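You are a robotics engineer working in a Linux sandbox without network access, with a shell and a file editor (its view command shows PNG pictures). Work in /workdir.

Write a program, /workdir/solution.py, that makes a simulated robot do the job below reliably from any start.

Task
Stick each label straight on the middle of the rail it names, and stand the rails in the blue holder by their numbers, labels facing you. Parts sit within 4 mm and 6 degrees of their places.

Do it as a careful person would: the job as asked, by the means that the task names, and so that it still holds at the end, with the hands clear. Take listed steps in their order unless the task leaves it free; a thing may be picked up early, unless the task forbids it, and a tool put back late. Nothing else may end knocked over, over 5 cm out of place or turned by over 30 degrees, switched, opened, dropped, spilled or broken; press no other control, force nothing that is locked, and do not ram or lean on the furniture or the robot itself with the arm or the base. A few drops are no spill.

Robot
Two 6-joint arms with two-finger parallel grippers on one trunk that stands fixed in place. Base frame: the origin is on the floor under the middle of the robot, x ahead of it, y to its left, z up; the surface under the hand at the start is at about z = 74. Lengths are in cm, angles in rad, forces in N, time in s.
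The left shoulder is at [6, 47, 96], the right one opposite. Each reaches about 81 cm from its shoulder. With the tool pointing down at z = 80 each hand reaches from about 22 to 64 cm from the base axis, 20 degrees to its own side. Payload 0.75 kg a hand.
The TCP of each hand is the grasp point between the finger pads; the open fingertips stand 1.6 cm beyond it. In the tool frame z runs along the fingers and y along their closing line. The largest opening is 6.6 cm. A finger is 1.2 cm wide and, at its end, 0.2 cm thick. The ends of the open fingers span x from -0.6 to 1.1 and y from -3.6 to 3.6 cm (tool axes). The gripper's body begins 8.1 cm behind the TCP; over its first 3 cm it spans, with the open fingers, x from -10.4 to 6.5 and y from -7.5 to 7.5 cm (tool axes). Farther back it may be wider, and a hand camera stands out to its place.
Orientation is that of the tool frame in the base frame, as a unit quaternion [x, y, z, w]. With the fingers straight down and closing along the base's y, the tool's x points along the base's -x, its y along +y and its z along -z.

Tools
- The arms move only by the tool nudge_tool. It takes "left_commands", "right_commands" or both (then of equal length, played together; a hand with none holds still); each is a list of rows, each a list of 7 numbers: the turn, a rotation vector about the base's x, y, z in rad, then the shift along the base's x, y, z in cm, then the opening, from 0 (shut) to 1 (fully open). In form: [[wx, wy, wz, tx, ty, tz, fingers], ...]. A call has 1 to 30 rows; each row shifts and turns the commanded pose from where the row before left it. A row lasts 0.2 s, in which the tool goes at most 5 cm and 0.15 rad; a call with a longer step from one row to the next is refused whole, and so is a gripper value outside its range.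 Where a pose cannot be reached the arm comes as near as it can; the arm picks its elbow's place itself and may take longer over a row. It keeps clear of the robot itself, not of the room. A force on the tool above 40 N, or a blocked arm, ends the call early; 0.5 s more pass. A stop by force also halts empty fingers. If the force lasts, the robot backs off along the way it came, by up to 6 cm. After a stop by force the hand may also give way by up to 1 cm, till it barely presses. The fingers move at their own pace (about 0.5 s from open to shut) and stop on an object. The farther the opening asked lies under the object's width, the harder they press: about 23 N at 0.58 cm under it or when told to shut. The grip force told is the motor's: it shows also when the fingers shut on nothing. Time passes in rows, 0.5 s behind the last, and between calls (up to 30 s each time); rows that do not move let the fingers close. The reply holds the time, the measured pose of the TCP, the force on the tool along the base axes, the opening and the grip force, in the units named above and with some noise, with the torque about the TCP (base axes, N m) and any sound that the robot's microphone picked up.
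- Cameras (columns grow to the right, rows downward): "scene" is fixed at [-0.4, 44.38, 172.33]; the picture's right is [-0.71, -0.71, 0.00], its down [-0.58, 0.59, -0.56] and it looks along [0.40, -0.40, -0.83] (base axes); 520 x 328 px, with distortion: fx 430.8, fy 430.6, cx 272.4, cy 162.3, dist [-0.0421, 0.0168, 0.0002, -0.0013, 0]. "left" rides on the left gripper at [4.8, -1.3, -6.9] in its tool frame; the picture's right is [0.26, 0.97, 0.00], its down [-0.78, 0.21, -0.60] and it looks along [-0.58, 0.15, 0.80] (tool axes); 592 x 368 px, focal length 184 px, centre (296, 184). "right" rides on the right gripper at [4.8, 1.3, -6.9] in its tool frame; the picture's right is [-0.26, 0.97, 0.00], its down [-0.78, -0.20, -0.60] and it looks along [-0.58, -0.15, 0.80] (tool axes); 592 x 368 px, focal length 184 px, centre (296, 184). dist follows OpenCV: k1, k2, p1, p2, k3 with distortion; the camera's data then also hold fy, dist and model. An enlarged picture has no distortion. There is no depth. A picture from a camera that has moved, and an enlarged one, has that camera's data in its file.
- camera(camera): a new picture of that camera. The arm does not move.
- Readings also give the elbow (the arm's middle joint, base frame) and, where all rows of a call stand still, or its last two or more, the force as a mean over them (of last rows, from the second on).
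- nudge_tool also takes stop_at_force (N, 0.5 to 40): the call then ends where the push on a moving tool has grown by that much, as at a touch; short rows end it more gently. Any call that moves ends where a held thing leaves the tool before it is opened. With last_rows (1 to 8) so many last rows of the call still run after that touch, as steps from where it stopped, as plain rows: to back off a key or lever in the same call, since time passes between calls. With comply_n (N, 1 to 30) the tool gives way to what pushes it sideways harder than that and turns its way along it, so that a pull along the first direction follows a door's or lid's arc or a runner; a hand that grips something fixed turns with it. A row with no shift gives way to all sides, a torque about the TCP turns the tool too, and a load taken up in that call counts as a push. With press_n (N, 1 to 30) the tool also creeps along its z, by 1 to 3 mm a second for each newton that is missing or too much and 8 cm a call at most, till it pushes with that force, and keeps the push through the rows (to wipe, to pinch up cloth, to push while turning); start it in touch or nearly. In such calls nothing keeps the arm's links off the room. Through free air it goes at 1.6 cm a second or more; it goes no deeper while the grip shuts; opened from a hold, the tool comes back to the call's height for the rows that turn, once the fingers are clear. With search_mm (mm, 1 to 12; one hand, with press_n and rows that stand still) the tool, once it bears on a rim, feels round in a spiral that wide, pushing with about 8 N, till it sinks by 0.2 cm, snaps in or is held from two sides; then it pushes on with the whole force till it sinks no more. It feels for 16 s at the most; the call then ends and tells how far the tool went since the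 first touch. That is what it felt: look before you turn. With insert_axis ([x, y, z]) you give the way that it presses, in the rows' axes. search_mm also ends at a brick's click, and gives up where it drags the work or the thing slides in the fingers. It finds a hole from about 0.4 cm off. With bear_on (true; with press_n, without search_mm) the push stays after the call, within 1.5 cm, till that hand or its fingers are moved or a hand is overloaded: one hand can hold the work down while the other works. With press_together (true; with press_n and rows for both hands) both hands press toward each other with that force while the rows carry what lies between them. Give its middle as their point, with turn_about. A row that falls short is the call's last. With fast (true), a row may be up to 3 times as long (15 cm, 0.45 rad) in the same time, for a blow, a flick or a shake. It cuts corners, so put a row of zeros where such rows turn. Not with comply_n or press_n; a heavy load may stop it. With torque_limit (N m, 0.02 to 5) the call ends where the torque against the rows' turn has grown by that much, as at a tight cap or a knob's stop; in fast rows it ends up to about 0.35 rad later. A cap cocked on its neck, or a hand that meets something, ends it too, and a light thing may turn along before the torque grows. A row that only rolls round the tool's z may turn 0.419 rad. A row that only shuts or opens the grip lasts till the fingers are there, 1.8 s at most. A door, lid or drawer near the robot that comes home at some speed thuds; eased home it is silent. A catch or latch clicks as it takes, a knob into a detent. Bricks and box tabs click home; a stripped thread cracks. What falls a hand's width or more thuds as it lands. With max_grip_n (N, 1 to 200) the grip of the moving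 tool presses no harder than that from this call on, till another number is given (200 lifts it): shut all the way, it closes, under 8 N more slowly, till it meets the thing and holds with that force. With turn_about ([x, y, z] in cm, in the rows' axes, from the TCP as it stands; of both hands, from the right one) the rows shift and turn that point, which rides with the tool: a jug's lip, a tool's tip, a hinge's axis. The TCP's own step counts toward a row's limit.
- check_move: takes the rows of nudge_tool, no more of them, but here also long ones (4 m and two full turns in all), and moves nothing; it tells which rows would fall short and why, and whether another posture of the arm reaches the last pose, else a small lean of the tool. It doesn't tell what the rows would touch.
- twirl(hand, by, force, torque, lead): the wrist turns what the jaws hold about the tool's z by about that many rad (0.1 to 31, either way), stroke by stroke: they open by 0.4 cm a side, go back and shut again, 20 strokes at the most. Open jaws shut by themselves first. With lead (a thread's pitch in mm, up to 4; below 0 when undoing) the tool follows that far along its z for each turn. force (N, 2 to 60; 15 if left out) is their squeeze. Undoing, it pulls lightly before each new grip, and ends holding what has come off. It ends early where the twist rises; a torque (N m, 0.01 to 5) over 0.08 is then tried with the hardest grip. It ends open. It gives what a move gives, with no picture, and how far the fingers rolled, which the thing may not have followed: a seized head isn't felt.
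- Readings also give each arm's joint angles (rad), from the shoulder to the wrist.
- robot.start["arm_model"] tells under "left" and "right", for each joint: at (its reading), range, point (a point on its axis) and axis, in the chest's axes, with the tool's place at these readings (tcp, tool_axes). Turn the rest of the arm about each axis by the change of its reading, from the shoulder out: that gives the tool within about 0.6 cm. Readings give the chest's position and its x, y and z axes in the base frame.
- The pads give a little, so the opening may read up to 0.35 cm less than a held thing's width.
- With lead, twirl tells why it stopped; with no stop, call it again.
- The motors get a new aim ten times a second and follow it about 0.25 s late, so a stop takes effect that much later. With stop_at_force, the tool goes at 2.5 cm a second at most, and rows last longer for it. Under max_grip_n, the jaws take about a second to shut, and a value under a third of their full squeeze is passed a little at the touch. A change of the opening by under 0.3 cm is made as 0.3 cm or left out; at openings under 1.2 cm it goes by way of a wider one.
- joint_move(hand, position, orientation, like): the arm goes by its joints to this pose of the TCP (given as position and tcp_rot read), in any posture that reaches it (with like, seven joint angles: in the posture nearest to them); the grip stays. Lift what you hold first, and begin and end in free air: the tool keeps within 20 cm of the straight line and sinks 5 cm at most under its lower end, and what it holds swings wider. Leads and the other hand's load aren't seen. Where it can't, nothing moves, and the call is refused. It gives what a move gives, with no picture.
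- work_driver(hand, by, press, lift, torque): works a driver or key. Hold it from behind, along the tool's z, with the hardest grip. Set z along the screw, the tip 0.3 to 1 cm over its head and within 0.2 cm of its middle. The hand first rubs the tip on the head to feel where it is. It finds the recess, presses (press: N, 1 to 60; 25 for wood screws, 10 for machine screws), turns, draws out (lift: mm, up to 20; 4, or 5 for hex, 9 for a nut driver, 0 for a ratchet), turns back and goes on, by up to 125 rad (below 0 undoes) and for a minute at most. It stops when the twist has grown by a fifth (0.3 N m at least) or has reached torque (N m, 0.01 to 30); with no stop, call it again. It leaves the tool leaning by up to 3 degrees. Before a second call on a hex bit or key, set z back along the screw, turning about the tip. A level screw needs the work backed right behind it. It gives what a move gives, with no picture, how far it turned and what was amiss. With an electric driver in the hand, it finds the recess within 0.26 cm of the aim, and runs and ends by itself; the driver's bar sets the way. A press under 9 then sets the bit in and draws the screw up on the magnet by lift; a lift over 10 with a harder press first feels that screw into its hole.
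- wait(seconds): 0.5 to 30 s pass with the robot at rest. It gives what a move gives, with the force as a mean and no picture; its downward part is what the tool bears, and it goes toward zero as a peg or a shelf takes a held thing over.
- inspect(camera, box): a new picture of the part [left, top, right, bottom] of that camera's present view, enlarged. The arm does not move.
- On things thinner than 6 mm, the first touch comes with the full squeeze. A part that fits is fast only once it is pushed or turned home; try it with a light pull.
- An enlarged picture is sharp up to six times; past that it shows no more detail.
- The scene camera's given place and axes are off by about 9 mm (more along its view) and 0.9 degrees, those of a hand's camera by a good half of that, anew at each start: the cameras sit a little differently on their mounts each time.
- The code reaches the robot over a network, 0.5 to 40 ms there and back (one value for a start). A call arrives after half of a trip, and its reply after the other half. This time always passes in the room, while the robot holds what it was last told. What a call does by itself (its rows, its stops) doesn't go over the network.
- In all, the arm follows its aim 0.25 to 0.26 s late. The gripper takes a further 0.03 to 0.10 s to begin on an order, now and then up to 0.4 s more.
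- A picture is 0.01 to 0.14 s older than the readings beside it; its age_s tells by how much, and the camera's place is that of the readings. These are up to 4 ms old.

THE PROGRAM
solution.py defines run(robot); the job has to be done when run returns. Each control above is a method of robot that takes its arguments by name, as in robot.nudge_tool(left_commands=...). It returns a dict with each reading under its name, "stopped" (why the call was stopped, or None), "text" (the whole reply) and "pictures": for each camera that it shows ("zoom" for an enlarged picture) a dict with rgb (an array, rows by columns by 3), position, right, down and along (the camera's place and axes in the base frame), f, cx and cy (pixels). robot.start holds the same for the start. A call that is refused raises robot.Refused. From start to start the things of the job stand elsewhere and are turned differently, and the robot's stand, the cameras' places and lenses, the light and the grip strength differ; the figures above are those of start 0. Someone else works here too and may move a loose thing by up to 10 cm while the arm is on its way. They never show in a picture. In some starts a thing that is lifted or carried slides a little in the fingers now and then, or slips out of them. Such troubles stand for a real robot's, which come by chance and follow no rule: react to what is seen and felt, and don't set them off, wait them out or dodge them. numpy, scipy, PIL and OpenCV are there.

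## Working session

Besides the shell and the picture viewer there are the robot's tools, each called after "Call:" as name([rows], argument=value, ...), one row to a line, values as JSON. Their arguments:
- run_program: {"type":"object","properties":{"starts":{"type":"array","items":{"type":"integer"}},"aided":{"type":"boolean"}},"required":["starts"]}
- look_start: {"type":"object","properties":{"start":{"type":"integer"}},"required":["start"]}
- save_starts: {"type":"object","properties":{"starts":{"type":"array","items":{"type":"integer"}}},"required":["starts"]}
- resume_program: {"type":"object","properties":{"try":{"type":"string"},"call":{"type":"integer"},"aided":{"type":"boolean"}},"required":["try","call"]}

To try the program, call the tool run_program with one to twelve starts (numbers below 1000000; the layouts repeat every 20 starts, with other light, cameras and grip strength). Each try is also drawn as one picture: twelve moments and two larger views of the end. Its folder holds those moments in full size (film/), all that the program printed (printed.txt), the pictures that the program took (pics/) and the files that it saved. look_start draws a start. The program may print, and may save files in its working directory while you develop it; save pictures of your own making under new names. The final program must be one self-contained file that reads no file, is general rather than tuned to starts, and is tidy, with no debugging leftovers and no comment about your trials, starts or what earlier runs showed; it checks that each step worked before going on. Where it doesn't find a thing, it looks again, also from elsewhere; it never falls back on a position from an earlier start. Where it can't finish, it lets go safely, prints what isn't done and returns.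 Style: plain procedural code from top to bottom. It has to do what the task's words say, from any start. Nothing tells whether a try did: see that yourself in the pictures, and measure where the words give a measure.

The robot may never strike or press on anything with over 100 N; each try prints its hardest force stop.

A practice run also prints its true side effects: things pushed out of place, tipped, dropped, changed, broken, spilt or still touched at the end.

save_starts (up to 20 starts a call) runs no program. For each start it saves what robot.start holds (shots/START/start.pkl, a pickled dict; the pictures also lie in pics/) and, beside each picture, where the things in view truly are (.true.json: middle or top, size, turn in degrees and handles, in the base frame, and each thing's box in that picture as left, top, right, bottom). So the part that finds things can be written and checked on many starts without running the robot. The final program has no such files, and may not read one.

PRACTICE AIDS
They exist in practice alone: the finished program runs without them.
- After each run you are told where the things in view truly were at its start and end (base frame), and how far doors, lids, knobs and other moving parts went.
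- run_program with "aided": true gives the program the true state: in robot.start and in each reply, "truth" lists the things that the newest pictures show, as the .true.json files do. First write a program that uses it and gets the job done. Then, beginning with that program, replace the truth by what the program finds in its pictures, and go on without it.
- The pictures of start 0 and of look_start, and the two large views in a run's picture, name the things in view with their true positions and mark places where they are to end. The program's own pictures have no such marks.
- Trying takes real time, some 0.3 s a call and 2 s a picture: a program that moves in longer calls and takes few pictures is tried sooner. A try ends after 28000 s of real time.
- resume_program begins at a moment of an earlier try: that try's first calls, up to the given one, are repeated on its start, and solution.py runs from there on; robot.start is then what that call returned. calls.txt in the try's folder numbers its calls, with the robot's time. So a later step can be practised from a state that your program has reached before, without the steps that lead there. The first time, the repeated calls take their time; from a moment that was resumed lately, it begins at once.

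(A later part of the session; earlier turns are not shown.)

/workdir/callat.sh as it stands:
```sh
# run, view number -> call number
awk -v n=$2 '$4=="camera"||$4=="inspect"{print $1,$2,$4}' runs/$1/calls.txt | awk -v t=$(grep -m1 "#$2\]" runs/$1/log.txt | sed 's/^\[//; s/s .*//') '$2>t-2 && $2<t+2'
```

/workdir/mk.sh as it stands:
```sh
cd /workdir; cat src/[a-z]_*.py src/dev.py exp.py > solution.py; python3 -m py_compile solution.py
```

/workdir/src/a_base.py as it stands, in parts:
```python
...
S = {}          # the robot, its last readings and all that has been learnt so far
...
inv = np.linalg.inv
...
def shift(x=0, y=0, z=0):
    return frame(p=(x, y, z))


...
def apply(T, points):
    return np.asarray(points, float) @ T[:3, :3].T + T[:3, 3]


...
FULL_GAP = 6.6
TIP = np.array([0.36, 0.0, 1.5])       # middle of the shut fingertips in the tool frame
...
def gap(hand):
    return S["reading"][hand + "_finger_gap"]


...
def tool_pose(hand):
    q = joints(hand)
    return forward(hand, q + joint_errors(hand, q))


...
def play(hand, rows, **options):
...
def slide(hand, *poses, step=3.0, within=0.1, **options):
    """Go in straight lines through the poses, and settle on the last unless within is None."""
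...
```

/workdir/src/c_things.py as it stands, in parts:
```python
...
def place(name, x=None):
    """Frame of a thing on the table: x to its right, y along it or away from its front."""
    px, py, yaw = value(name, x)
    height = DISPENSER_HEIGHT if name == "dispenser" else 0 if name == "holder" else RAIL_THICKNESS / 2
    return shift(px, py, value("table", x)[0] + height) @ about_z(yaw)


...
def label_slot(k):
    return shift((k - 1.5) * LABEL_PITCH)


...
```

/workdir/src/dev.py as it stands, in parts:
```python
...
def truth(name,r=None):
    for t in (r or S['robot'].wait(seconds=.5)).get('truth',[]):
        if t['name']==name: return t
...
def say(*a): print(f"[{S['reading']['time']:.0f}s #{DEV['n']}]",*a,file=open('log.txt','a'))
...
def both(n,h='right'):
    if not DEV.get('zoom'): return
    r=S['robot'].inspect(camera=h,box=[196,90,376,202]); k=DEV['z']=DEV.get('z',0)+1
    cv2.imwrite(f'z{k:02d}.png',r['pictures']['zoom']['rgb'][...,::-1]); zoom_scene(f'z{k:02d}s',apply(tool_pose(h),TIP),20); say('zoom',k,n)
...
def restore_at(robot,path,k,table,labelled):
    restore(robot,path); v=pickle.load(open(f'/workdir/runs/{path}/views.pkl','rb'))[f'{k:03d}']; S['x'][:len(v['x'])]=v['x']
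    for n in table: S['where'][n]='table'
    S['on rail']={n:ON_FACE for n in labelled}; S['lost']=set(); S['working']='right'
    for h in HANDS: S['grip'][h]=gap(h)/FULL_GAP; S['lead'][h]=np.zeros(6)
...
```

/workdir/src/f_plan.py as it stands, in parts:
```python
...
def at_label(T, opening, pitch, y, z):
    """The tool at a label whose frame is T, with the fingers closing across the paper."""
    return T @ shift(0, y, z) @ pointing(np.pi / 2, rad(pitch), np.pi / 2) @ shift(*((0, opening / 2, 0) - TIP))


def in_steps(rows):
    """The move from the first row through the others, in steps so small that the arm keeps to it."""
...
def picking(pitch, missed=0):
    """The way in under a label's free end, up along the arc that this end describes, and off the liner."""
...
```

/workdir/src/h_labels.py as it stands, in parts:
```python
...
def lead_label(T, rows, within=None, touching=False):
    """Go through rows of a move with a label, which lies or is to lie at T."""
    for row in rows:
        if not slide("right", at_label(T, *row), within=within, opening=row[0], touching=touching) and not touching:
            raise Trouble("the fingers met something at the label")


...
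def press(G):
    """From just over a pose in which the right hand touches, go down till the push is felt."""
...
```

View /workdir/v/m1.png

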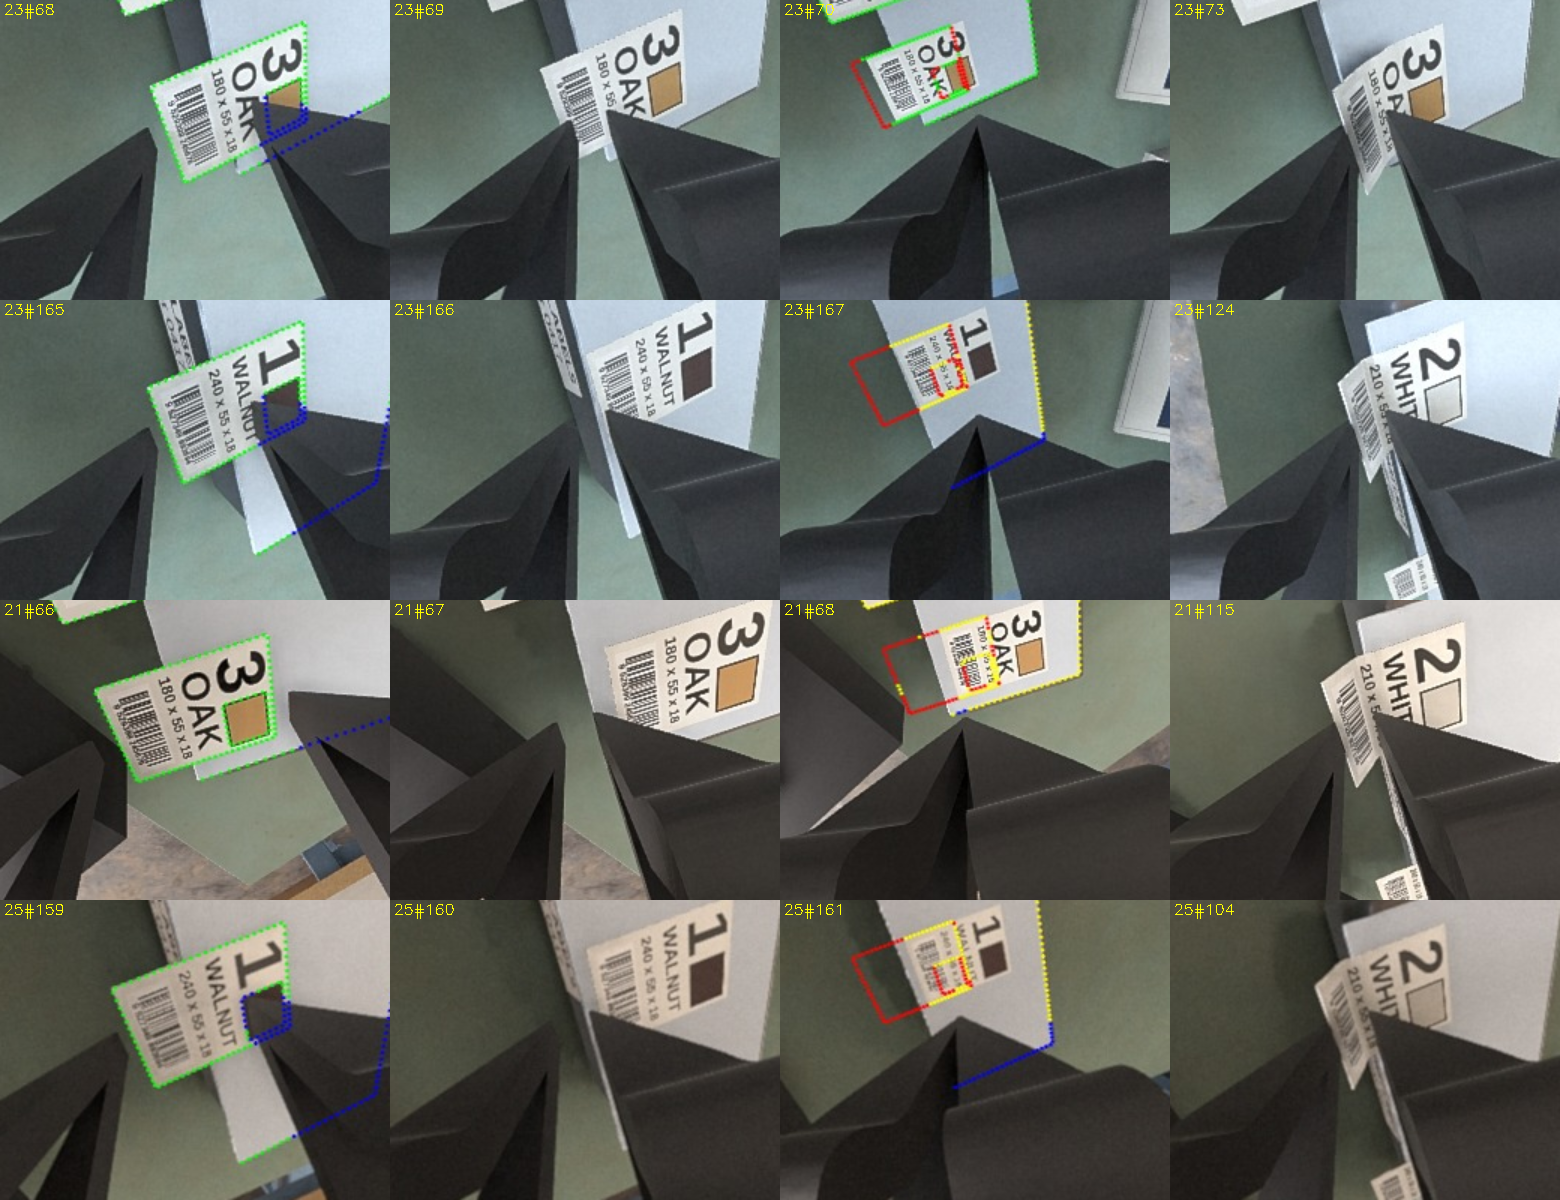

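```bash
cd /workdir && for p in 035 036 041 042 043 044 047 052 053 057; do echo -n "$p: "; cat runs/${p}_*/log.txt 2>/dev/null | grep -o "pick [a-z]* [0-9]*\|label stayed" | awk '/pick/{printf " %s",$3} /stayed/{printf "X"}'; echo; done; for p in 036_start42 041_start61 044_start70 047_start77; do echo "== $p"; sed -n '/^def picking/,/^def plan_pick/p' runs/$p/solution.py | head -14; done; sed -n '/^def pick_label/,/^def sight_label/p' runs/044_start70/solution.py
```

```text
035:  75 70 55 75 70 80 75 80
036:  65 65 70 65X 65 70 65 70 65 70 70 65 70 70 70 65 70 65 65 65 75 65 75 70 70
041:  70 75 80 80 70 70 70 75 65 65 70 65 65 65
042: 
043:  70 70 70 75 65 65 65 65 70 65 65 65 65 65 80 65
044:  70 70 70 70X 70 65 70 65 70 65 65 65 65 70 65 70 65 65 65 65 70 65 70 70
047:  65
052:  70X 70X 70X 65 65 70X 70X 70X 70X 70 70X 70X 70X 70X 70X 70X 65X 65X 65X 65X 65X 65X 65X 65 65X 65X 65X 65X 65X 65X 65X 65X 65X 65X 65X 65X 65X 65X 65X 65X 65X 65X 65X 65X 65X 70 80 80 75 80X 80X 75X 75X 70 70 70 70 70 65X 65X 65X 65X 65X 65X 65X 65X 65X 65X 65X 65X 65X 65X 65X 65X 65X 65X 65X 65X 65X 65X 65X 65 65X 65X 65X
053:  65 65 65 80 70 65 65 65 65 65 65
057:  75 70 55 75 70 80 75 80X 80 65 65 70 65 70X 70 65X 65 70 65 70 70X 70 70 70 70 65 70 70
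== 036_start42
def picking(pitch):
    """The way in under a label's free end, up along the arc that this end describes, and off the liner."""
    c, s = np.cos(rad(pitch)), np.sin(rad(pitch))
    wide = min(max(2.6, 1.55 / c), FULL_GAP)
    under = min(0.8, wide * c - 0.5)
    arc = [(under * c - 0.6 - r * np.cos(a), r * np.sin(a) - under * s)
           for r, a in ((3.0, 0), (2.25, 0), (2.25, 0.26), (2.25, 0.52), (2.25, 0.78))]
    return ([(wide, pitch, -3.6, 4.5)] + [(wide, pitch, *point) for point in arc] + [(1.2, pitch, *arc[-1])],
            [(0, pitch, y, z) for y, z in ((-1.0, 2), (-0.5, 3.5), (0.3, 5), (0, 9))])


def plan_pick(name):
== 041_start61
def picking(pitch):
    """The way in under a label's free end, up along the arc that this end describes, and off the liner."""
    c, s = np.cos(rad(pitch)), np.sin(rad(pitch))
    wide = min(max(2.8, 0.4 * round(1.55 / c / 0.4)), 6.4)
    under = min(PK['under'], wide * c - 0.5)
    rises = np.linspace(0, 2.25 * np.sin(PK['top']), 4)
    ends = [(-3.6, 0)] + [(PK['R'] - np.sqrt(PK['R'] ** 2 - z * z) - 0.6 - PK['r'], z) for z in rises]
    arc = [(y + under * c, z - under * s) for y, z in ends]
    return ([(wide, pitch, -3.6, 4.5)] + [(wide, pitch, *point) for point in arc] + [(1.2, pitch, *arc[-1])],
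            [(0, pitch, y, z) for y, z in ((-1.0, 2), (-0.5, 3.5), (0.3, 5), (0, 9))])


def plan_pick(name):
== 044_start70
def picking(pitch, depth=0.55):
    """The way in under a label's free end, up along the arc that this end describes, and off the liner."""
    c, s = np.cos(rad(pitch)), np.sin(rad(pitch))
    wide = min(max(2.8, 0.4 * round(1.55 / c / 0.4)), 6.4)
    under = min(depth, wide * c - 0.5)
    ends = [(-3.6, 0)] + [(-0.6 - np.sqrt(2.3 ** 2 - z * z), z) for z in np.linspace(0, 1.58, 4)]
    arc = [(y + under * c, z - under * s) for y, z in ends]
    return ([(wide, pitch, -3.6, 4.5)] + [(wide, pitch, *point) for point in arc] + [(1.2, pitch, *arc[-1])],
            [(0, pitch, y, z) for y, z in ((-1.0, 2), (-0.5, 3.5), (0.3, 5), (0, 9))])


def plan_pick(name):
== 047_start77
def picking(pitch, depth=0.55):
    """The way in under a label's free end, up along the arc that this end describes, and off the liner."""
    c, s = np.cos(rad(pitch)), np.sin(rad(pitch))
    wide = min(max(2.8, 0.4 * round(1.55 / c / 0.4)), 6.4)
    under = min(depth, wide * c - 0.5)
    ends = [(-3.6, 0)] + [(-0.6 - np.sqrt(2.3 ** 2 - z * z), z) for z in np.linspace(0, 1.58, 4)]
    arc = [(y + under * c, z - under * s) for y, z in ends]
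    return ([(wide, pitch, -3.6, 4.5)] + [(wide, pitch, *point) for point in arc] + [(1.2, pitch, *arc[-1])],
            [(0, pitch, y, z) for y, z in ((-1.0, 2), (-0.5, 3.5), (0.3, 5), (0, 9))])


def plan_pick(name):
def pick_label(name):
    """Get a fingertip under the label's free end, pinch it and peel it off the dispenser."""
    take_turn("right")
    pitch, planned, slot = plan_pick(name), place("dispenser"), S["on liner"][name]
    if pitch is None:
        raise Trouble(f"can't get at the {name} label")
    way_in, peeling = picking(pitch)
    say("pick", name, pitch)  # DEV
    set_grip("right", way_in[0][0])
    travel("right", at_label(planned @ slot, *way_in[0]))
    check_place("right", "dispenser", planned)
    lead_label(place("dispenser") @ slot, way_in[1:2], 0.12)
    check_place("right", "dispenser", place("dispenser"))
    T = place("dispenser") @ slot
    lead_label(T, in_steps(way_in[1:]))
    set_grip("right", 0)
    slide("right", *[at_label(T, *row) for row in peeling], within=None)
    view = look("right")
    depth_truth(name)  # DEV
    sight(view, "dispenser")
    off = match_print(view, name, place("dispenser") @ slot)
    if off is not None:
        S["on liner"][name] = slot @ label_frame(off)
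        raise Trouble(f"the {name} label stayed on the dispenser")
    del S["on liner"][name]
    S["label in hand"] = name


def sight_label(name, tilts=(0,)):
```

```bash
cd /workdir && for f in in_steps lead_label with_opening follow slide at_label set_grip check_place; do diff <(sed -n "/^def $f(/,/^def /p" runs/044_start70/solution.py | head -n -1) <(sed -n "/^def $f(/,/^def /p" solution.py| head -n -1); done; bash callat.sh 057_start123 165; bash callat.sh 057_start123 166;  bash callat.sh 057_start123 163; bash callat.sh 057_start123 164
```

```text
3,4c3,6
<     if not sight(look(hand), name):
<         slide(hand, shift(z=3) @ tool_pose(hand), within=None)
---
>     here = tool_pose(hand)
>     seen = sight(look(hand), name)
>     if not seen:
>         slide(hand, shift(z=3) @ here, within=None)
7,8c9,10
<     say("check", name, off[[0, 1, 5]].round(2))  # DEV
<     if S["where"][name] != "table" or norm(off[:2]) > 1.5 or abs(off[5]) > 0.12:
---
>     say("check", name, off[[0, 1, 5]].round(2), seen)  # DEV
>     if S["where"][name] != "table" or norm(off[:2]) > 1.5 or norm(off[3:]) > 0.12:
9a12,14
>     if not seen:
>         take_turn(hand)
>         travel(hand, here, 0.15)
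855 881.8 camera
872 897.3 camera
847 872.0 camera
852 879.7 camera
855 881.8 camera
```

```bash
cd /workdir && cat zm.py; cat > exp.py <<'E'
def run(robot):
    restore_at(robot,'057_start123',166,['walnut'],['grey','oak','white'])
    name='walnut'; S['on liner']={name:label_slot(2)}; DEV['zoom']=1
    way_in,peeling=picking(65); T=place('dispenser')@label_slot(2); S['grip']['right']=way_in[0][0]/FULL_GAP
    for row in in_steps(way_in[1:]):
        lead_label(T,[row]); t=truth(name+' rail label')
        say(np.round(row,2),apply(inv(T)@tool_pose('right'),TIP-(0,gap('right')/2,0)).round(2),gap('right'),t and (apply(inv(T),t['centre']).round(2),t['tilt'],t['foot_top_z']))
        both('')
E
bash mk.sh
```

```text
import cv2,numpy as np,sys,glob
fs=sorted(glob.glob(f'runs/{sys.argv[1]}/z??{sys.argv[2] if len(sys.argv)>2 else ""}.png')); ims=[cv2.resize(cv2.imread(f),(385,240),interpolation=cv2.INTER_AREA) for f in fs]; cols=4
ims+=[ims[0]*0]*(-len(ims)%cols)
cv2.imwrite('v/m1.png',np.vstack([np.hstack(ims[k:k+cols]) for k in range(0,len(ims),cols)]))
```

Call:
resume_program(try="057_start123", call=855, aided=true)

```text
start 123: the program ran to its end; ended at 913 s after 62 calls; force stops 0; side effects: lb label walnut is still touched; picture: runs/058_start123/film.png
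truly, at the start (base frame, cm): walnut rail middle [43.4, -1.5, 74.9], turned -97.0 degrees; walnut rail label middle [35.6, -46.2, 81.6], turned -67.0 degrees; white rail middle [51.2, 17.5, 74.9], turned -88.0 degrees; white rail label middle [31.0, -35.1, 81.6], turned -67.0 degrees; oak rail middle [38.2, 8.6, 74.9], turned -89.0 degrees; oak rail label middle [37.9, -51.8, 81.6], turned -67.0 degrees; grey rail middle [36.5, -17.1, 74.9], turned 59.0 degrees; grey rail label middle [33.3, -40.7, 81.6], turned -67.0 degrees; part label dispenser middle [38.3, -41.9, 77.7], turned -67.0 degrees
truly, at the end (base frame, cm): walnut rail middle [31.8, -15.2, 74.9], turned 166.0 degrees; walnut rail label middle [35.8, -46.1, 82.4], turned -68.0 degrees; white rail middle [52.1, -19.3, 85.3], turned -90.0 degrees; white rail label middle [51.1, -19.3, 85.3], turned -90.0 degrees; oak rail middle [52.0, -26.7, 83.8], turned 90.0 degrees; oak rail label middle [51.1, -26.7, 83.8], turned -90.0 degrees; grey rail middle [52.0, -33.9, 82.3], turned 90.0 degrees; grey rail label middle [51.1, -33.9, 82.2], turned -90.0 degrees; part label dispenser middle [38.2, -41.9, 77.7], turned -68.0 degrees; labelling leaflet middle [71.6, -32.8, 87.3], turned -82.0 degrees
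```

```bash
cd /workdir && grep -v zoom runs/058_start123/log.txt | cut -c1-150; python3 zm.py 058_start123
```

```text
[884s #0] [ 3.6  65.   -3.13 -0.5 ] [-0.12 -3.44 -0.8 ] 3.56 (array([-0.2 ,  0.03, -0.23]), 0, [81.5, 81.6])
[886s #0] [ 3.6 65.  -2.9 -0.5] [ 0.09 -2.92 -0.56] 3.56 (array([-0.2 ,  0.03, -0.23]), 0, [81.5, 81.6])
[888s #0] [ 3.6  65.   -2.67 -0.5 ] [-0.18 -2.8  -0.9 ] 3.56 (array([-0.2 ,  0.03, -0.23]), 0, [81.5, 81.6])
[890s #0] [ 3.6  65.   -2.64 -0.24] [ 0.01 -2.78 -0.44] 3.56 (array([-0.2 ,  0.03, -0.13]), 0, [81.5, 81.6])
[892s #0] [ 3.6  65.   -2.61  0.03] [-0.07 -2.67 -0.07] 3.56 (array([-0.2 ,  0.03,  0.07]), 0, [81.5, 82.0])
[893s #0] [ 3.6  65.   -2.51  0.29] [-0.11 -2.53  0.26] 3.56 (array([-0.26,  0.15,  0.27]), 0, [81.5, 82.4])
[895s #0] [ 3.6  65.   -2.41  0.55] [-0.08 -2.42  0.53] 3.56 (array([-0.26,  0.15,  0.37]), 0, [81.5, 82.7])
[897s #0] [ 3.6  65.   -2.23  0.82] [-0.01 -2.27  0.85] 3.56 (array([-0.22,  0.25,  0.47]), 0, [81.5, 82.9])
[899s #0] [ 3.6  65.   -2.04  1.08] [-0.07 -2.17  1.03] 3.56 (array([-0.19,  0.34,  0.57]), 0, [81.5, 83.0])
[901s #0] [ 3.2  65.   -2.04  1.08] [ 0.01 -1.9   1.16] 3.15 (array([-0.25,  0.47,  0.67]), 0, [81.5, 83.2])
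[903s #0] [ 2.8  65.   -2.04  1.08] [ 0.07 -2.05  1.04] 2.76 (array([-0.28,  0.38,  0.57]), 0, [81.5, 83.1])
[906s #0] [ 2.4  65.   -2.04  1.08] [ 0.01 -1.98  1.1 ] 2.37 (array([-0.28,  0.38,  0.67]), 0, [81.5, 83.2])
[908s #0] [ 2.   65.   -2.04  1.08] [ 0.08 -2.16  1.05] 1.96 (array([-0.28,  0.38,  0.57]), 0, [81.5, 83.1])
[910s #0] [ 1.6  65.   -2.04  1.08] [ 0.04 -2.02  1.09] 1.56 (array([-0.28,  0.38,  0.57]), 0, [81.5, 83.1])
[912s #0] [ 1.2  65.   -2.04  1.08] [-0.12 -1.98  1.13] 1.17 (array([-0.28,  0.38,  0.67]), 0, [81.5, 83.2])
```

View /workdir/v/m1.png

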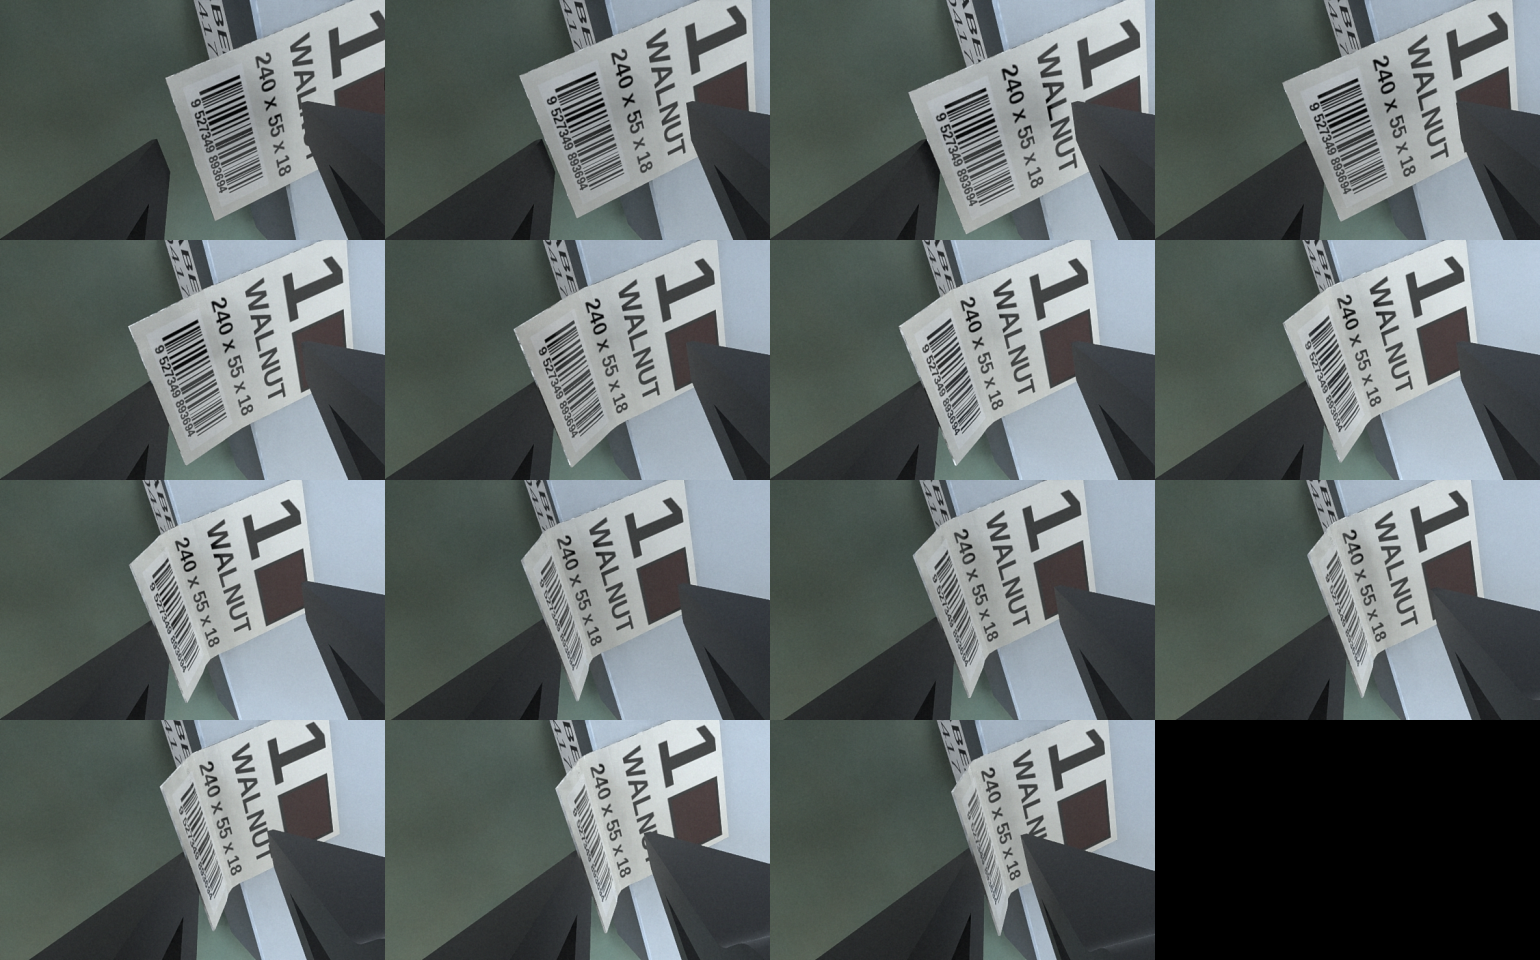

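```bash
cd /workdir && sed -n '855,873p' runs/057_start123/calls.txt | tr '\n' ';'; cat > exp.py <<'E'
def run(robot):
    restore_at(robot,'057_start123',166,['walnut'],['grey','oak','white'])
    name='walnut'; S['on liner']={name:label_slot(2)}; DEV['zoom']=1
    T=place('dispenser')@label_slot(2); t=truth(name+' rail label')
    print(apply(inv(T)@tool_pose('right'),TIP-(0,gap('right')/2,0)).round(2),gap('right'),t and (apply(inv(T),t['centre']).round(2),t['tilt'],t['foot_top_z']))
    both('')
E
bash mk.sh
```

```text
855 881.8 s camera;856 882.6 s nudge_tool;857 883.4 s nudge_tool;858 884.1 s nudge_tool;859 884.8 s nudge_tool;860 885.6 s nudge_tool;861 886.6 s nudge_tool;862 887.4 s nudge_tool;863 888.1 s nudge_tool;864 888.8 s nudge_tool;865 890.1 s nudge_tool;866 891.3 s nudge_tool;867 892.5 s nudge_tool;868 893.8 s nudge_tool;869 895.0 s nudge_tool;870 896.3 s nudge_tool;871 897.3 s wait;872 897.3 s camera;873 898.5 s nudge_tool;
```

Call:
resume_program(try="057_start123", call=859, aided=true)

```text
start 123: the program ran to its end; ended at 887 s after 5 calls; force stops 0; side effects: lb label walnut is still touched; picture: runs/059_start123/film.png
truly, at the start (base frame, cm): walnut rail middle [43.4, -1.5, 74.9], turned -97.0 degrees; walnut rail label middle [35.6, -46.2, 81.6], turned -67.0 degrees; white rail middle [51.2, 17.5, 74.9], turned -88.0 degrees; white rail label middle [31.0, -35.1, 81.6], turned -67.0 degrees; oak rail middle [38.2, 8.6, 74.9], turned -89.0 degrees; oak rail label middle [37.9, -51.8, 81.6], turned -67.0 degrees; grey rail middle [36.5, -17.1, 74.9], turned 59.0 degrees; grey rail label middle [33.3, -40.7, 81.6], turned -67.0 degrees; part label dispenser middle [38.3, -41.9, 77.7], turned -67.0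 degrees
truly, at the end (base frame, cm): walnut rail middle [31.8, -15.2, 74.9], turned 166.0 degrees; walnut rail label middle [35.5, -46.3, 81.9], turned -68.0 degrees; white rail middle [52.1, -19.3, 85.3], turned -90.0 degrees; white rail label middle [51.1, -19.3, 85.3], turned -90.0 degrees; oak rail middle [52.0, -26.7, 83.8], turned 90.0 degrees; oak rail label middle [51.1, -26.7, 83.8], turned -90.0 degrees; grey rail middle [52.0, -33.9, 82.3], turned 90.0 degrees; grey rail label middle [51.1, -33.9, 82.2], turned -90.0 degrees; part label dispenser middle [38.2, -41.9, 77.7], turned -68.0 degrees; labelling leaflet middle [71.6, -32.8, 87.3], turned -82.0 degrees
[-0.02 -2.53 -0.12] 3.56 (array([-0.2 ,  0.03,  0.17]), 0, [81.5, 82.3])
```

Call:
resume_program(try="057_start123", call=864, aided=true)

```text
start 123: the program ran to its end; ended at 891 s after 5 calls; force stops 0; side effects: lb label walnut is still touched; picture: runs/060_start123/film.png
truly, at the start (base frame, cm): walnut rail middle [43.4, -1.5, 74.9], turned -97.0 degrees; walnut rail label middle [35.6, -46.2, 81.6], turned -67.0 degrees; white rail middle [51.2, 17.5, 74.9], turned -88.0 degrees; white rail label middle [31.0, -35.1, 81.6], turned -67.0 degrees; oak rail middle [38.2, 8.6, 74.9], turned -89.0 degrees; oak rail label middle [37.9, -51.8, 81.6], turned -67.0 degrees; grey rail middle [36.5, -17.1, 74.9], turned 59.0 degrees; grey rail label middle [33.3, -40.7, 81.6], turned -67.0 degrees; part label dispenser middle [38.3, -41.9, 77.7], turned -67.0 degrees
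truly, at the end (base frame, cm): walnut rail middle [31.8, -15.2, 74.9], turned 166.0 degrees; walnut rail label middle [35.8, -46.1, 82.3], turned -68.0 degrees; white rail middle [52.1, -19.3, 85.3], turned -90.0 degrees; white rail label middle [51.1, -19.3, 85.3], turned -90.0 degrees; oak rail middle [52.0, -26.7, 83.8], turned 90.0 degrees; oak rail label middle [51.1, -26.7, 83.8], turned -90.0 degrees; grey rail middle [52.0, -33.9, 82.3], turned 90.0 degrees; grey rail label middle [51.1, -33.9, 82.2], turned -90.0 degrees; part label dispenser middle [38.2, -41.9, 77.7], turned -68.0 degrees; labelling leaflet middle [71.6, -32.8, 87.3], turned -82.0 degrees
[-0.04 -2.    1.21] 3.56 (array([-0.28,  0.38,  0.57]), 0, [81.5, 83.2])
```

Call:
resume_program(try="057_start123", call=869, aided=true)

```text
start 123: the program ran to its end; ended at 897 s after 5 calls; force stops 0; side effects: none; picture: runs/061_start123/film.png
truly, at the start (base frame, cm): walnut rail middle [43.4, -1.5, 74.9], turned -97.0 degrees; walnut rail label middle [35.6, -46.2, 81.6], turned -67.0 degrees; white rail middle [51.2, 17.5, 74.9], turned -88.0 degrees; white rail label middle [31.0, -35.1, 81.6], turned -67.0 degrees; oak rail middle [38.2, 8.6, 74.9], turned -89.0 degrees; oak rail label middle [37.9, -51.8, 81.6], turned -67.0 degrees; grey rail middle [36.5, -17.1, 74.9], turned 59.0 degrees; grey rail label middle [33.3, -40.7, 81.6], turned -67.0 degrees; part label dispenser middle [38.3, -41.9, 77.7], turned -67.0 degrees
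truly, at the end (base frame, cm): walnut rail middle [31.8, -15.2, 74.9], turned 166.0 degrees; walnut rail label middle [37.9, -45.5, 81.5], turned -66.0 degrees; white rail middle [52.1, -19.3, 85.3], turned -90.0 degrees; white rail label middle [51.1, -19.3, 85.3], turned -90.0 degrees; oak rail middle [52.0, -26.7, 83.8], turned 90.0 degrees; oak rail label middle [51.1, -26.7, 83.8], turned -90.0 degrees; grey rail middle [52.0, -33.9, 82.3], turned 90.0 degrees; grey rail label middle [51.1, -33.9, 82.2], turned -90.0 degrees; part label dispenser middle [38.2, -41.9, 77.7], turned -68.0 degrees; labelling leaflet middle [71.6, -32.8, 87.3], turned -82.0 degrees
[-0.21 -2.19  0.93] 1.56 (array([-0.08,  2.55, -0.23]), 0, [81.5, 81.6])
```

```bash
cd /workdir && grep -H "PK *=\|PK.update\|PK\[.*\] *=" runs/0[34]*/solution.py | sed 's#runs/##; s#/solution.py##' | awk -F: '!s[$2 $3 $4]++' | cut -c1-250; for r in 042_start40 042_start41 042_start42 043_start64; do echo $r; ls runs/$r | grep -v jpg | tr '\n' ' '; head -c 600 runs/$r/printed.txt; done; sed -n '/^job=run\|^PK=/,$p' runs/040_start46/solution.py | head -30
```

```text
039_start46:PK = dict(under=0.55, r=2.3, R=2.3, top=0.78)
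039_start46:        PK.update(pk); say(PK)
040_start46:        PK.update(pk); slot=S['on liner'][name]; way_in,peeling=picking(65)
042_start40
calls.txt film film.png hyst.npy pics printed.txt solution.py 042_start41
calls.txt film film.png hyst.npy pics printed.txt solution.py 042_start42
calls.txt film film.png hyst.npy pics printed.txt solution.py 043_start64
calls.txt film film.png log.txt notes.txt pics printed.txt solution.py state.pkl views.pkl 
```

```bash
cd /workdir && tail -22 runs/039_start46/solution.py | cut -c1-260; cut -c1-130 runs/039_start46/log.txt | grep -v "zoom\|check\|dab\|tip \|match" | head -30; tail -16 runs/040_start46/solution.py | cut -c1-260;  cut -c1-130 runs/040_start46/log.txt | grep -v "zoom\|check" | head -30
```

```text
    r=S['robot'].wait(seconds=.5); b=truth(name+' rail',r); t=truth(name+' rail label',r)
    if not (b and t): return ''
    B=inv(place(name)); return 'rail true-est',apply(B,b['centre'])[:2].round(2).tolist(),b['centre'][:2],'label',(apply(B,t['centre'])-apply(B,b['centre'])).round(2).tolist()
def mishap(name):
    say('  reading',S['reading']['stopped'],[S['reading'][h+'_finger_gap'] for h in HANDS])
    DEV['m']=DEV.get('m',0)+1; r=S['robot'].inspect(camera='scene',box=[100,60,480,300]); cv2.imwrite(f"m{DEV['m']}.png",r['pictures']['zoom']['rgb'][...,::-1]); say('  truth',truth(name+' rail',r) and [truth(name+' rail',r)[k] for k in('centre','yaw','tilt')]
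def depth_truth(name):
    t=truth(name+' rail label')
    if t: say('depth',(3-(apply(inv(tool_pose('right')),t['centre'])-TIP)[2]).round(2),(apply(inv(tool_pose('right')),t['centre'])-TIP)[:2].round(2))
def run(robot):
    restore(robot,'036_start46'); h='right'
    S['on liner']={n:label_slot(k) for n,k in {'white':0,'grey':1,'walnut':2,'oak':3}.items()}; S['on rail']={}
    for n,(x,y,a) in dict(walnut=(36.2,4.9,0),white=(36.4,28.5,29),oak=(37.9,14.4,8),grey=(29.2,-8.7,-1)).items(): set_place(n,shift(x,y)@about_z(rad(a-90)))
    for hh in HANDS: S['grip'][hh]=1; S['lead'][hh]=np.zeros(6)
    S['working']='right'
    for k,(n,pk) in enumerate(zip(S['on liner'].copy(),[dict(under=.55,r=2.3,R=2.3),dict(under=.55,r=2.3,R=3.5),dict(under=.55,r=2.3,R=3.5,top=.55),dict(under=.8,r=2.3,R=5,top=.78)])):
        PK.update(pk); say(PK)
        try: pick_label(n)
        except Trouble as t: say(t); continue
        T=shift(26+4.5*(k%2),-20-7*(k//2),74.2)@about_z(np.pi)@shift(z=.3)
        T=shift(28+5*(k%2),-18-7*(k//2),74.3)@about_z(np.pi)
        travel(h,at_label(T,*OVER_RAIL[0])); lead_label(T,OVER_RAIL[1:]+LAYING[::4]); set_grip(h,2); lead_label(T,LETTING_GO[1:]); lead_label(T,PULLING_OFF,touching=True); S['label in hand']=None
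[93s #0] {'under': 0.55, 'r': 2.3, 'R': 2.3, 'top': 0.78}
[93s #0] short {70: 0}
[93s #0] pick white 70
[118s #3] depth 0.59 [-0.5  -0.09]
[142s #3] {'under': 0.55, 'r': 2.3, 'R': 3.5, 'top': 0.78}
[142s #3] short {70: 0}
[142s #3] pick grey 70
[174s #6] depth 0.33 [-0.43 -0.23]
[199s #6] {'under': 0.55, 'r': 2.3, 'R': 3.5, 'top': 0.55}
[199s #6] short {65: 0}
[199s #6] pick walnut 65
[233s #9] depth -5.5 [-0.38 -2.81]
[233s #9] the walnut label stayed on the dispenser
[233s #9] {'under': 0.8, 'r': 2.3, 'R': 5, 'top': 0.78}
[233s #9] short {65: 0}
[233s #9] pick oak 65
[256s #12] depth 1.0 [-0.34 -0.3 ]
    S['working']='right'; j=[0]
    def snap(T,n):
        r=robot.inspect(camera=h,box=[226,100,386,220]); cv2.imwrite(f'z{j[0]:02d}.png',r['pictures']['zoom']['rgb'][...,::-1]); j[0]+=1
        t=truth(n+' rail label',r); d=truth('part label dispenser',r)
        c=apply(inv(T),np.array(t['centre'])-d['centre']+apply(place('dispenser'),(0,4.15,-3.85))) if d else 0
        say(j[0]-1,'gap',gap(h),'tip',apply(inv(T)@tool_pose(h),TIP-(0,gap(h)/2,0)).round(2),'label',np.round(c,2),t['foot_top_z'])
    for k,(name,pk) in enumerate((('walnut',dict(under=.55,r=2.3,R=3.5,top=.55)),('oak',dict(under=.55,r=2.3,R=2.3,top=.78)))):
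        PK.update(pk); slot=S['on liner'][name]; way_in,peeling=picking(65)
        set_grip(h,way_in[0][0]); travel(h,at_label(place('dispenser')@slot,*way_in[0])); check_place(h,'dispenser',place('dispenser'))
        lead_label(place('dispenser')@slot,way_in[1:2],.12); check_place(h,'dispenser',place('dispenser')); T=place('dispenser')@slot
        lead_label(T,in_steps(way_in[1:3])); snap(T,name)
        lead_label(T,in_steps(way_in[2:-1])); snap(T,name)
        st=in_steps(way_in[-2:]); lead_label(T,st[:-2]); snap(T,name); lead_label(T,st[-2:]); snap(T,name)
        set_grip(h,0); snap(T,name)
        lead_label(T,peeling[:1]); snap(T,name)
        lead_label(T,peeling[1:])
[102s #2] 0 gap 3.6 tip [-0.18 -2.83 -0.79] label [0.04 0.05 0.05] [81.5, 81.6]
[106s #2] 1 gap 3.6 tip [ 0.08 -2.45  0.77] label [0.05 0.15 0.65] [81.5, 82.8]
[111s #2] 2 gap 2.0 tip [ 0.05 -2.31  0.76] label [0.06 0.25 0.65] [81.5, 82.8]
[114s #2] 3 gap 1.21 tip [ 0.02 -2.55  0.56] label [0.05 0.15 0.55] [81.5, 82.6]
[114s #2] 4 gap 0.0 tip [ 0.07 -1.86  0.89] label [0.05 0.15 0.65] [81.3, 83.2]
[115s #2] 5 gap 0.0 tip [-0.01 -1.05  1.98] label [0.12 0.95 1.35] [81.5, 84.3]
[140s #6] 6 gap 3.6 tip [ 0.12 -2.73 -0.54] label [ 0.05 -0.   -0.05] [81.5, 81.6]
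[145s #6] 7 gap 3.6 tip [-0.17 -2.14  1.03] label [-0.02  0.3   0.75] [81.5, 83.1]
[149s #6] 8 gap 2.02 tip [ 0.05 -2.05  1.13] label [-0.01  0.4   0.75] [81.5, 83.2]
[151s #6] 9 gap 1.21 tip [ 0.06 -2.12  1.  ] label [-0.02  0.3   0.75] [81.5, 83.1]
[152s #6] 10 gap 0.02 tip [ 0.06 -1.55  1.26] label [0.01 0.6  0.95] [81.5, 83.4]
[153s #6] 11 gap 0.02 tip [-0.03 -1.21  2.01] label [-0.07  0.81  1.25] [81.5, 84.2]
```

```bash
cd /workdir && cat > exp.py <<'E'
def run(robot):
    restore_at(robot,'057_start123',166,['walnut'],['grey','oak','white'])
    name='walnut'; S['on liner']={name:label_slot(2)@shift(y=2.5)}; DEV['zoom']=1
    T=place('dispenser')@label_slot(2)
    def rep():
        t=truth(name+' rail label'); d=truth('part label dispenser')
        say(apply(inv(T)@tool_pose('right'),TIP-(0,gap('right')/2,0)).round(2),S['reading']['right_ft_force'],t and (apply(inv(T),t['centre']).round(2),t['yaw'],t['tilt']),d and d['centre'][:2])
        both('')
    lead_label(T,[(1.6,65,-2,2),(2.4,70,1.5,1.5)]); lead_label(T,[(2.4,70,2.5,.7)],.1); rep()
    press(at_label(T,2.4,70,2.5,0)); rep()
    for k in range(8):
        slide('right',T@shift(y=-.32)@inv(T)@tool_pose('right'),within=None,touching=True); rep()
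    slide('right',shift(z=2)@tool_pose('right'),within=None); rep()
E
bash mk.sh
```

```text
(no output)
```

Call:
resume_program(try="057_start123", call=869, aided=true)

```text
start 123: the program ran to its end; ended at 932 s after 62 calls; force stops 0; side effects: none; picture: runs/062_start123/film.png
truly, at the start (base frame, cm): walnut rail middle [43.4, -1.5, 74.9], turned -97.0 degrees; walnut rail label middle [35.6, -46.2, 81.6], turned -67.0 degrees; white rail middle [51.2, 17.5, 74.9], turned -88.0 degrees; white rail label middle [31.0, -35.1, 81.6], turned -67.0 degrees; oak rail middle [38.2, 8.6, 74.9], turned -89.0 degrees; oak rail label middle [37.9, -51.8, 81.6], turned -67.0 degrees; grey rail middle [36.5, -17.1, 74.9], turned 59.0 degrees; grey rail label middle [33.3, -40.7, 81.6], turned -67.0 degrees; part label dispenser middle [38.3, -41.9, 77.7], turned -67.0 degrees
truly, at the end (base frame, cm): walnut rail middle [31.8, -15.2, 74.9], turned 166.0 degrees; walnut rail label middle [37.9, -45.5, 81.5], turned -66.0 degrees; white rail middle [52.1, -19.3, 85.3], turned -90.0 degrees; white rail label middle [51.1, -19.3, 85.3], turned -90.0 degrees; oak rail middle [52.0, -26.7, 83.8], turned 90.0 degrees; oak rail label middle [51.1, -26.7, 83.8], turned -90.0 degrees; grey rail middle [52.0, -33.9, 82.3], turned 90.0 degrees; grey rail label middle [51.1, -33.9, 82.2], turned -90.0 degrees; part label dispenser middle [38.2, -41.9, 77.7], turned -68.0 degrees; labelling leaflet middle [71.6, -32.8, 87.3], turned -82.0 degrees
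```

```bash
cd /workdir && grep -v zoom runs/062_start123/log.txt | cut -c1-150
```

```text
[900s #0] [0.02 2.55 0.76] [-4.4, -0.4, -0.9] (array([-0.08,  2.55, -0.23]), -66.0, 0) [38.2, -41.9]
[904s #0] dab -0.1 -0.9 7.7
[904s #0] [-0.1   2.67  0.03] [0.1, 0.7, 7.7] (array([-0.08,  2.55, -0.23]), -66.0, 0) [38.2, -41.9]
[907s #0] [-0.11  2.49  0.11] [5.2, -0.2, -3.3] (array([-0.08,  2.55, -0.23]), -66.0, 0) [38.2, -41.9]
[910s #0] [-0.19  2.32  0.23] [4.6, -0.1, -4.6] (array([-0.08,  2.55, -0.23]), -66.0, 0) [38.2, -41.9]
[913s #0] [-0.2   2.24  0.33] [5.1, 0.2, -3.7] (array([-0.08,  2.55, -0.23]), -66.0, 0) [38.2, -41.9]
[916s #0] [-0.23  2.16  0.42] [5.8, 0.8, -4.0] (array([-0.08,  2.55, -0.23]), -66.0, 0) [38.2, -41.9]
[919s #0] [-0.18  2.08  0.47] [4.6, 0.8, -3.6] (array([-0.08,  2.55, -0.23]), -66.0, 0) [38.2, -41.9]
[921s #0] [-0.21  2.03  0.49] [6.0, 1.1, -4.6] (array([-0.08,  2.55, -0.23]), -66.0, 0) [38.2, -41.9]
[924s #0] [-0.21  1.88  0.58] [5.4, 0.3, -1.5] (array([-0.08,  2.55, -0.23]), -66.0, 0) [38.2, -41.9]
[927s #0] [-0.26  1.82  0.7 ] [6.0, -0.2, -3.2] (array([-0.08,  2.55, -0.23]), -66.0, 0) [38.2, -41.9]
[930s #0] [-0.2   1.82  2.64] [-0.1, 0.3, -4.8] (array([-0.08,  2.55, -0.23]), -66.0, 0) [38.2, -41.9]
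```

```bash
cd /workdir && python3 - <<'E'
s=open('exp.py').read()
i=s.index("    press(at_label"); j=s.index("    slide('right',shift(z=2)")
s=s[:i]+"""    lead_label(T,[(2.4,70,2.5,.2)]); g=S['grip']['right']
    for k in range(2):
        play('right',[[0]*6+[g]]*4+[[0,0,0,*(-.1*T[:3,1]),g]]*13,press_n=2,insert_axis=[0,0,-1]); say(S['reading']['text'][:200].replace('\\n',' ')); rep()
    S['lead']['right'][:]=0
"""+s[j:]
open('exp.py','w').write(s)
E
bash mk.sh
```

```text
(no output)
```

Call:
resume_program(try="057_start123", call=869, aided=true)

```text
start 123: the program ran to its end; ended at 918 s after 26 calls; force stops 0; side effects: none; picture: runs/063_start123/film.png
truly, at the start (base frame, cm): walnut rail middle [43.4, -1.5, 74.9], turned -97.0 degrees; walnut rail label middle [35.6, -46.2, 81.6], turned -67.0 degrees; white rail middle [51.2, 17.5, 74.9], turned -88.0 degrees; white rail label middle [31.0, -35.1, 81.6], turned -67.0 degrees; oak rail middle [38.2, 8.6, 74.9], turned -89.0 degrees; oak rail label middle [37.9, -51.8, 81.6], turned -67.0 degrees; grey rail middle [36.5, -17.1, 74.9], turned 59.0 degrees; grey rail label middle [33.3, -40.7, 81.6], turned -67.0 degrees; part label dispenser middle [38.3, -41.9, 77.7], turned -67.0 degrees
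truly, at the end (base frame, cm): walnut rail middle [31.8, -15.2, 74.9], turned 166.0 degrees; walnut rail label middle [37.9, -45.5, 81.5], turned -66.0 degrees; white rail middle [52.1, -19.3, 85.3], turned -90.0 degrees; white rail label middle [51.1, -19.3, 85.3], turned -90.0 degrees; oak rail middle [52.0, -26.7, 83.8], turned 90.0 degrees; oak rail label middle [51.1, -26.7, 83.8], turned -90.0 degrees; grey rail middle [52.0, -33.9, 82.3], turned 90.0 degrees; grey rail label middle [51.1, -33.9, 82.2], turned -90.0 degrees; part label dispenser middle [38.2, -41.9, 77.7], turned -68.0 degrees; labelling leaflet middle [71.6, -32.8, 87.3], turned -82.0 degrees
```

```bash
cd /workdir && grep -v zoom runs/063_start123/log.txt | cut -c1-190
```

```text
[900s #0] [0.02 2.55 0.76] [-4.4, -0.4, -0.9] (array([-0.08,  2.55, -0.23]), -66.0, 0) [38.2, -41.9]
[907s #0] time: 906.7 left_position: [31.83, 46.68, 106.83] left_tcp_rot: [0.007, 1.0, -0.002, -0.016] left_ft_force: [2.8, 0.4, 1.1] left_torque: [-0.09, -0.14, -0.01] left_finger_gap: 6.55
[907s #0] [-0.17  1.96  0.05] [6.9, 1.5, 5.7] (array([-0.08,  2.55, -0.23]), -66.0, 0) [38.2, -41.9]
[913s #0] time: 912.8 left_position: [31.83, 46.68, 106.83] left_tcp_rot: [0.007, 1.0, -0.002, -0.016] left_ft_force: [3.0, -0.6, 0.2] left_torque: [-0.08, -0.12, 0.01] left_finger_gap: 6.55
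[913s #0] [-0.14  0.64 -0.  ] [7.2, 1.2, 5.5] (array([-0.08,  2.55, -0.23]), -66.0, 0) [38.2, -41.9]
[916s #0] [-0.33 -0.14  1.56] [0.0, 0.4, -4.4] (array([-0.08,  2.55, -0.23]), -66.0, 0) [38.2, -41.9]
```

```bash
cd /workdir && cat > sm6.py <<'E'
import sys,re,glob
for pat in sys.argv[1:]:
  for d in sorted(glob.glob(f'runs/{pat}*')):
    L=[l.split(']',1)[1].strip() for l in open(d+'/log.txt') if l.strip()]; L=[(r.split()[0],[float(x) for x in re.findall(r'-?\d+\.?\d*',r)]) for r in L]
    for k in range(2,len(L)-9):
        if [a for a,_ in L[k:k+5]]==['dab','match','tip','match','tip'] and L[k+1][1][4]>.75 and L[k-1][0]=='tip':
            print(d[-3:],'before',L[k-1][1][1:3],'dab',L[k][1],'tip',L[k+2][1][1:3],'dy %.2f'%(L[k+3][1][1]-L[k+1][1][1]),'front moved %.2f'%(L[k+4][1][1]+3.0-L[k+2][1][1]),[v[0] for a,v in L[k+5:k+9] if a=='dab'])
E
python3 sm6.py 057
```

```text
120 before [-1.36, 1.59] dab [-0.1, -4.7, 3.5] tip [-1.74, 1.33] dy 0.03 front moved 0.44 [-0.25, -0.25, -0.4, -0.25]
120 before [-1.63, 1.62] dab [-0.1, -3.9, 2.7] tip [-1.91, 1.32] dy 0.03 front moved 0.74 [-0.4, -0.4, -0.25, -0.25]
120 before [-1.71, 1.95] dab [-0.1, -3.9, 3.0] tip [-1.9, 1.63] dy -0.02 front moved 0.17 [-0.4, -0.4, -0.4, -0.25]
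120 before [-1.57, 1.81] dab [-0.1, -3.9, 3.1] tip [-1.73, 1.6] dy 0.00 front moved 0.23 [-0.4, -0.4, -0.4, -0.25]
121 before [-1.67, 1.8] dab [-0.1, -3.8, 5.5] tip [-1.73, 1.41] dy 0.06 front moved 0.37 [-0.25, -0.4, -0.25, -0.4]
121 before [-1.37, 1.56] dab [-0.4, -2.4, 4.5] tip [-1.82, 1.19] dy -0.03 front moved 0.08 [-0.25, -0.4, -0.4, -0.4]
122 before [-1.67, 1.67] dab [-0.1, -3.0, 10.6] tip [-1.61, 1.49] dy 0.01 front moved 0.07 [-0.1, -0.1, -0.1, -0.1]
122 before [-1.5, 1.67] dab [-0.1, -3.9, 7.1] tip [-1.77, 1.51] dy -0.01 front moved 0.16 [-0.1, -0.1, -0.1, -0.25]
122 before [-1.68, 1.91] dab [-0.1, -4.2, 2.7] tip [-1.82, 1.51] dy 0.02 front moved -0.07 [-0.1, -0.25, -0.1, -0.1]
122 before [-1.7, 1.67] dab [-0.1, -4.2, 8.7] tip [-1.67, 1.46] dy 0.00 front moved 0.12 [-0.1, -0.1, -0.1, -0.25]
123 before [-1.31, 1.69] dab [-0.4, -0.1, 4.6] tip [-1.86, 1.21] dy -0.03 front moved -0.23 [-0.25, -0.4, -0.25, -0.4]
123 before [-1.58, 1.99] dab [-0.4, -2.7, 3.2] tip [-1.71, 1.38] dy 0.03 front moved -0.08 [-0.4, -0.25, -0.1, -0.25]
123 before [-1.59, 1.63] dab [-0.1, -4.0, 5.5] tip [-1.97, 1.27] dy 0.09 front moved 0.24 [-0.25, -0.4, -0.25, -0.1]
124 before [-1.58, 1.62] dab [-0.1, -3.0, 3.9] tip [-1.87, 1.47] dy 0.53 front moved 0.61 [-0.4, -0.4, -0.25, -0.1]
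124 before [-1.59, 1.63] dab [-0.1, -4.0, 2.9] tip [-1.71, 1.34] dy -0.01 front moved -0.12 [-0.25, -0.4, -0.25, -0.25]
124 before [-1.62, 1.72] dab [-0.1, -4.2, 3.6] tip [-1.84, 1.44] dy 0.02 front moved 0.38 [-0.25, -0.4, -0.25, -0.25]
125 before [-1.69, 1.94] dab [-0.25, -3.7, 3.7] tip [-1.89, 1.45] dy 0.13 front moved -0.02 [-0.25, -0.4, -0.4, -0.25]
125 before [-1.2, 1.53] dab [-0.25, -3.2, 3.2] tip [-1.54, 1.4] dy 0.11 front moved -0.02 [-0.25, -0.1, -0.25, -0.25]
125 before [-1.6, 1.76] dab [-0.1, -4.0, 3.1] tip [-1.63, 1.33] dy 0.11 front moved 0.26 [-0.4, -0.25, -0.25, -0.4]
```

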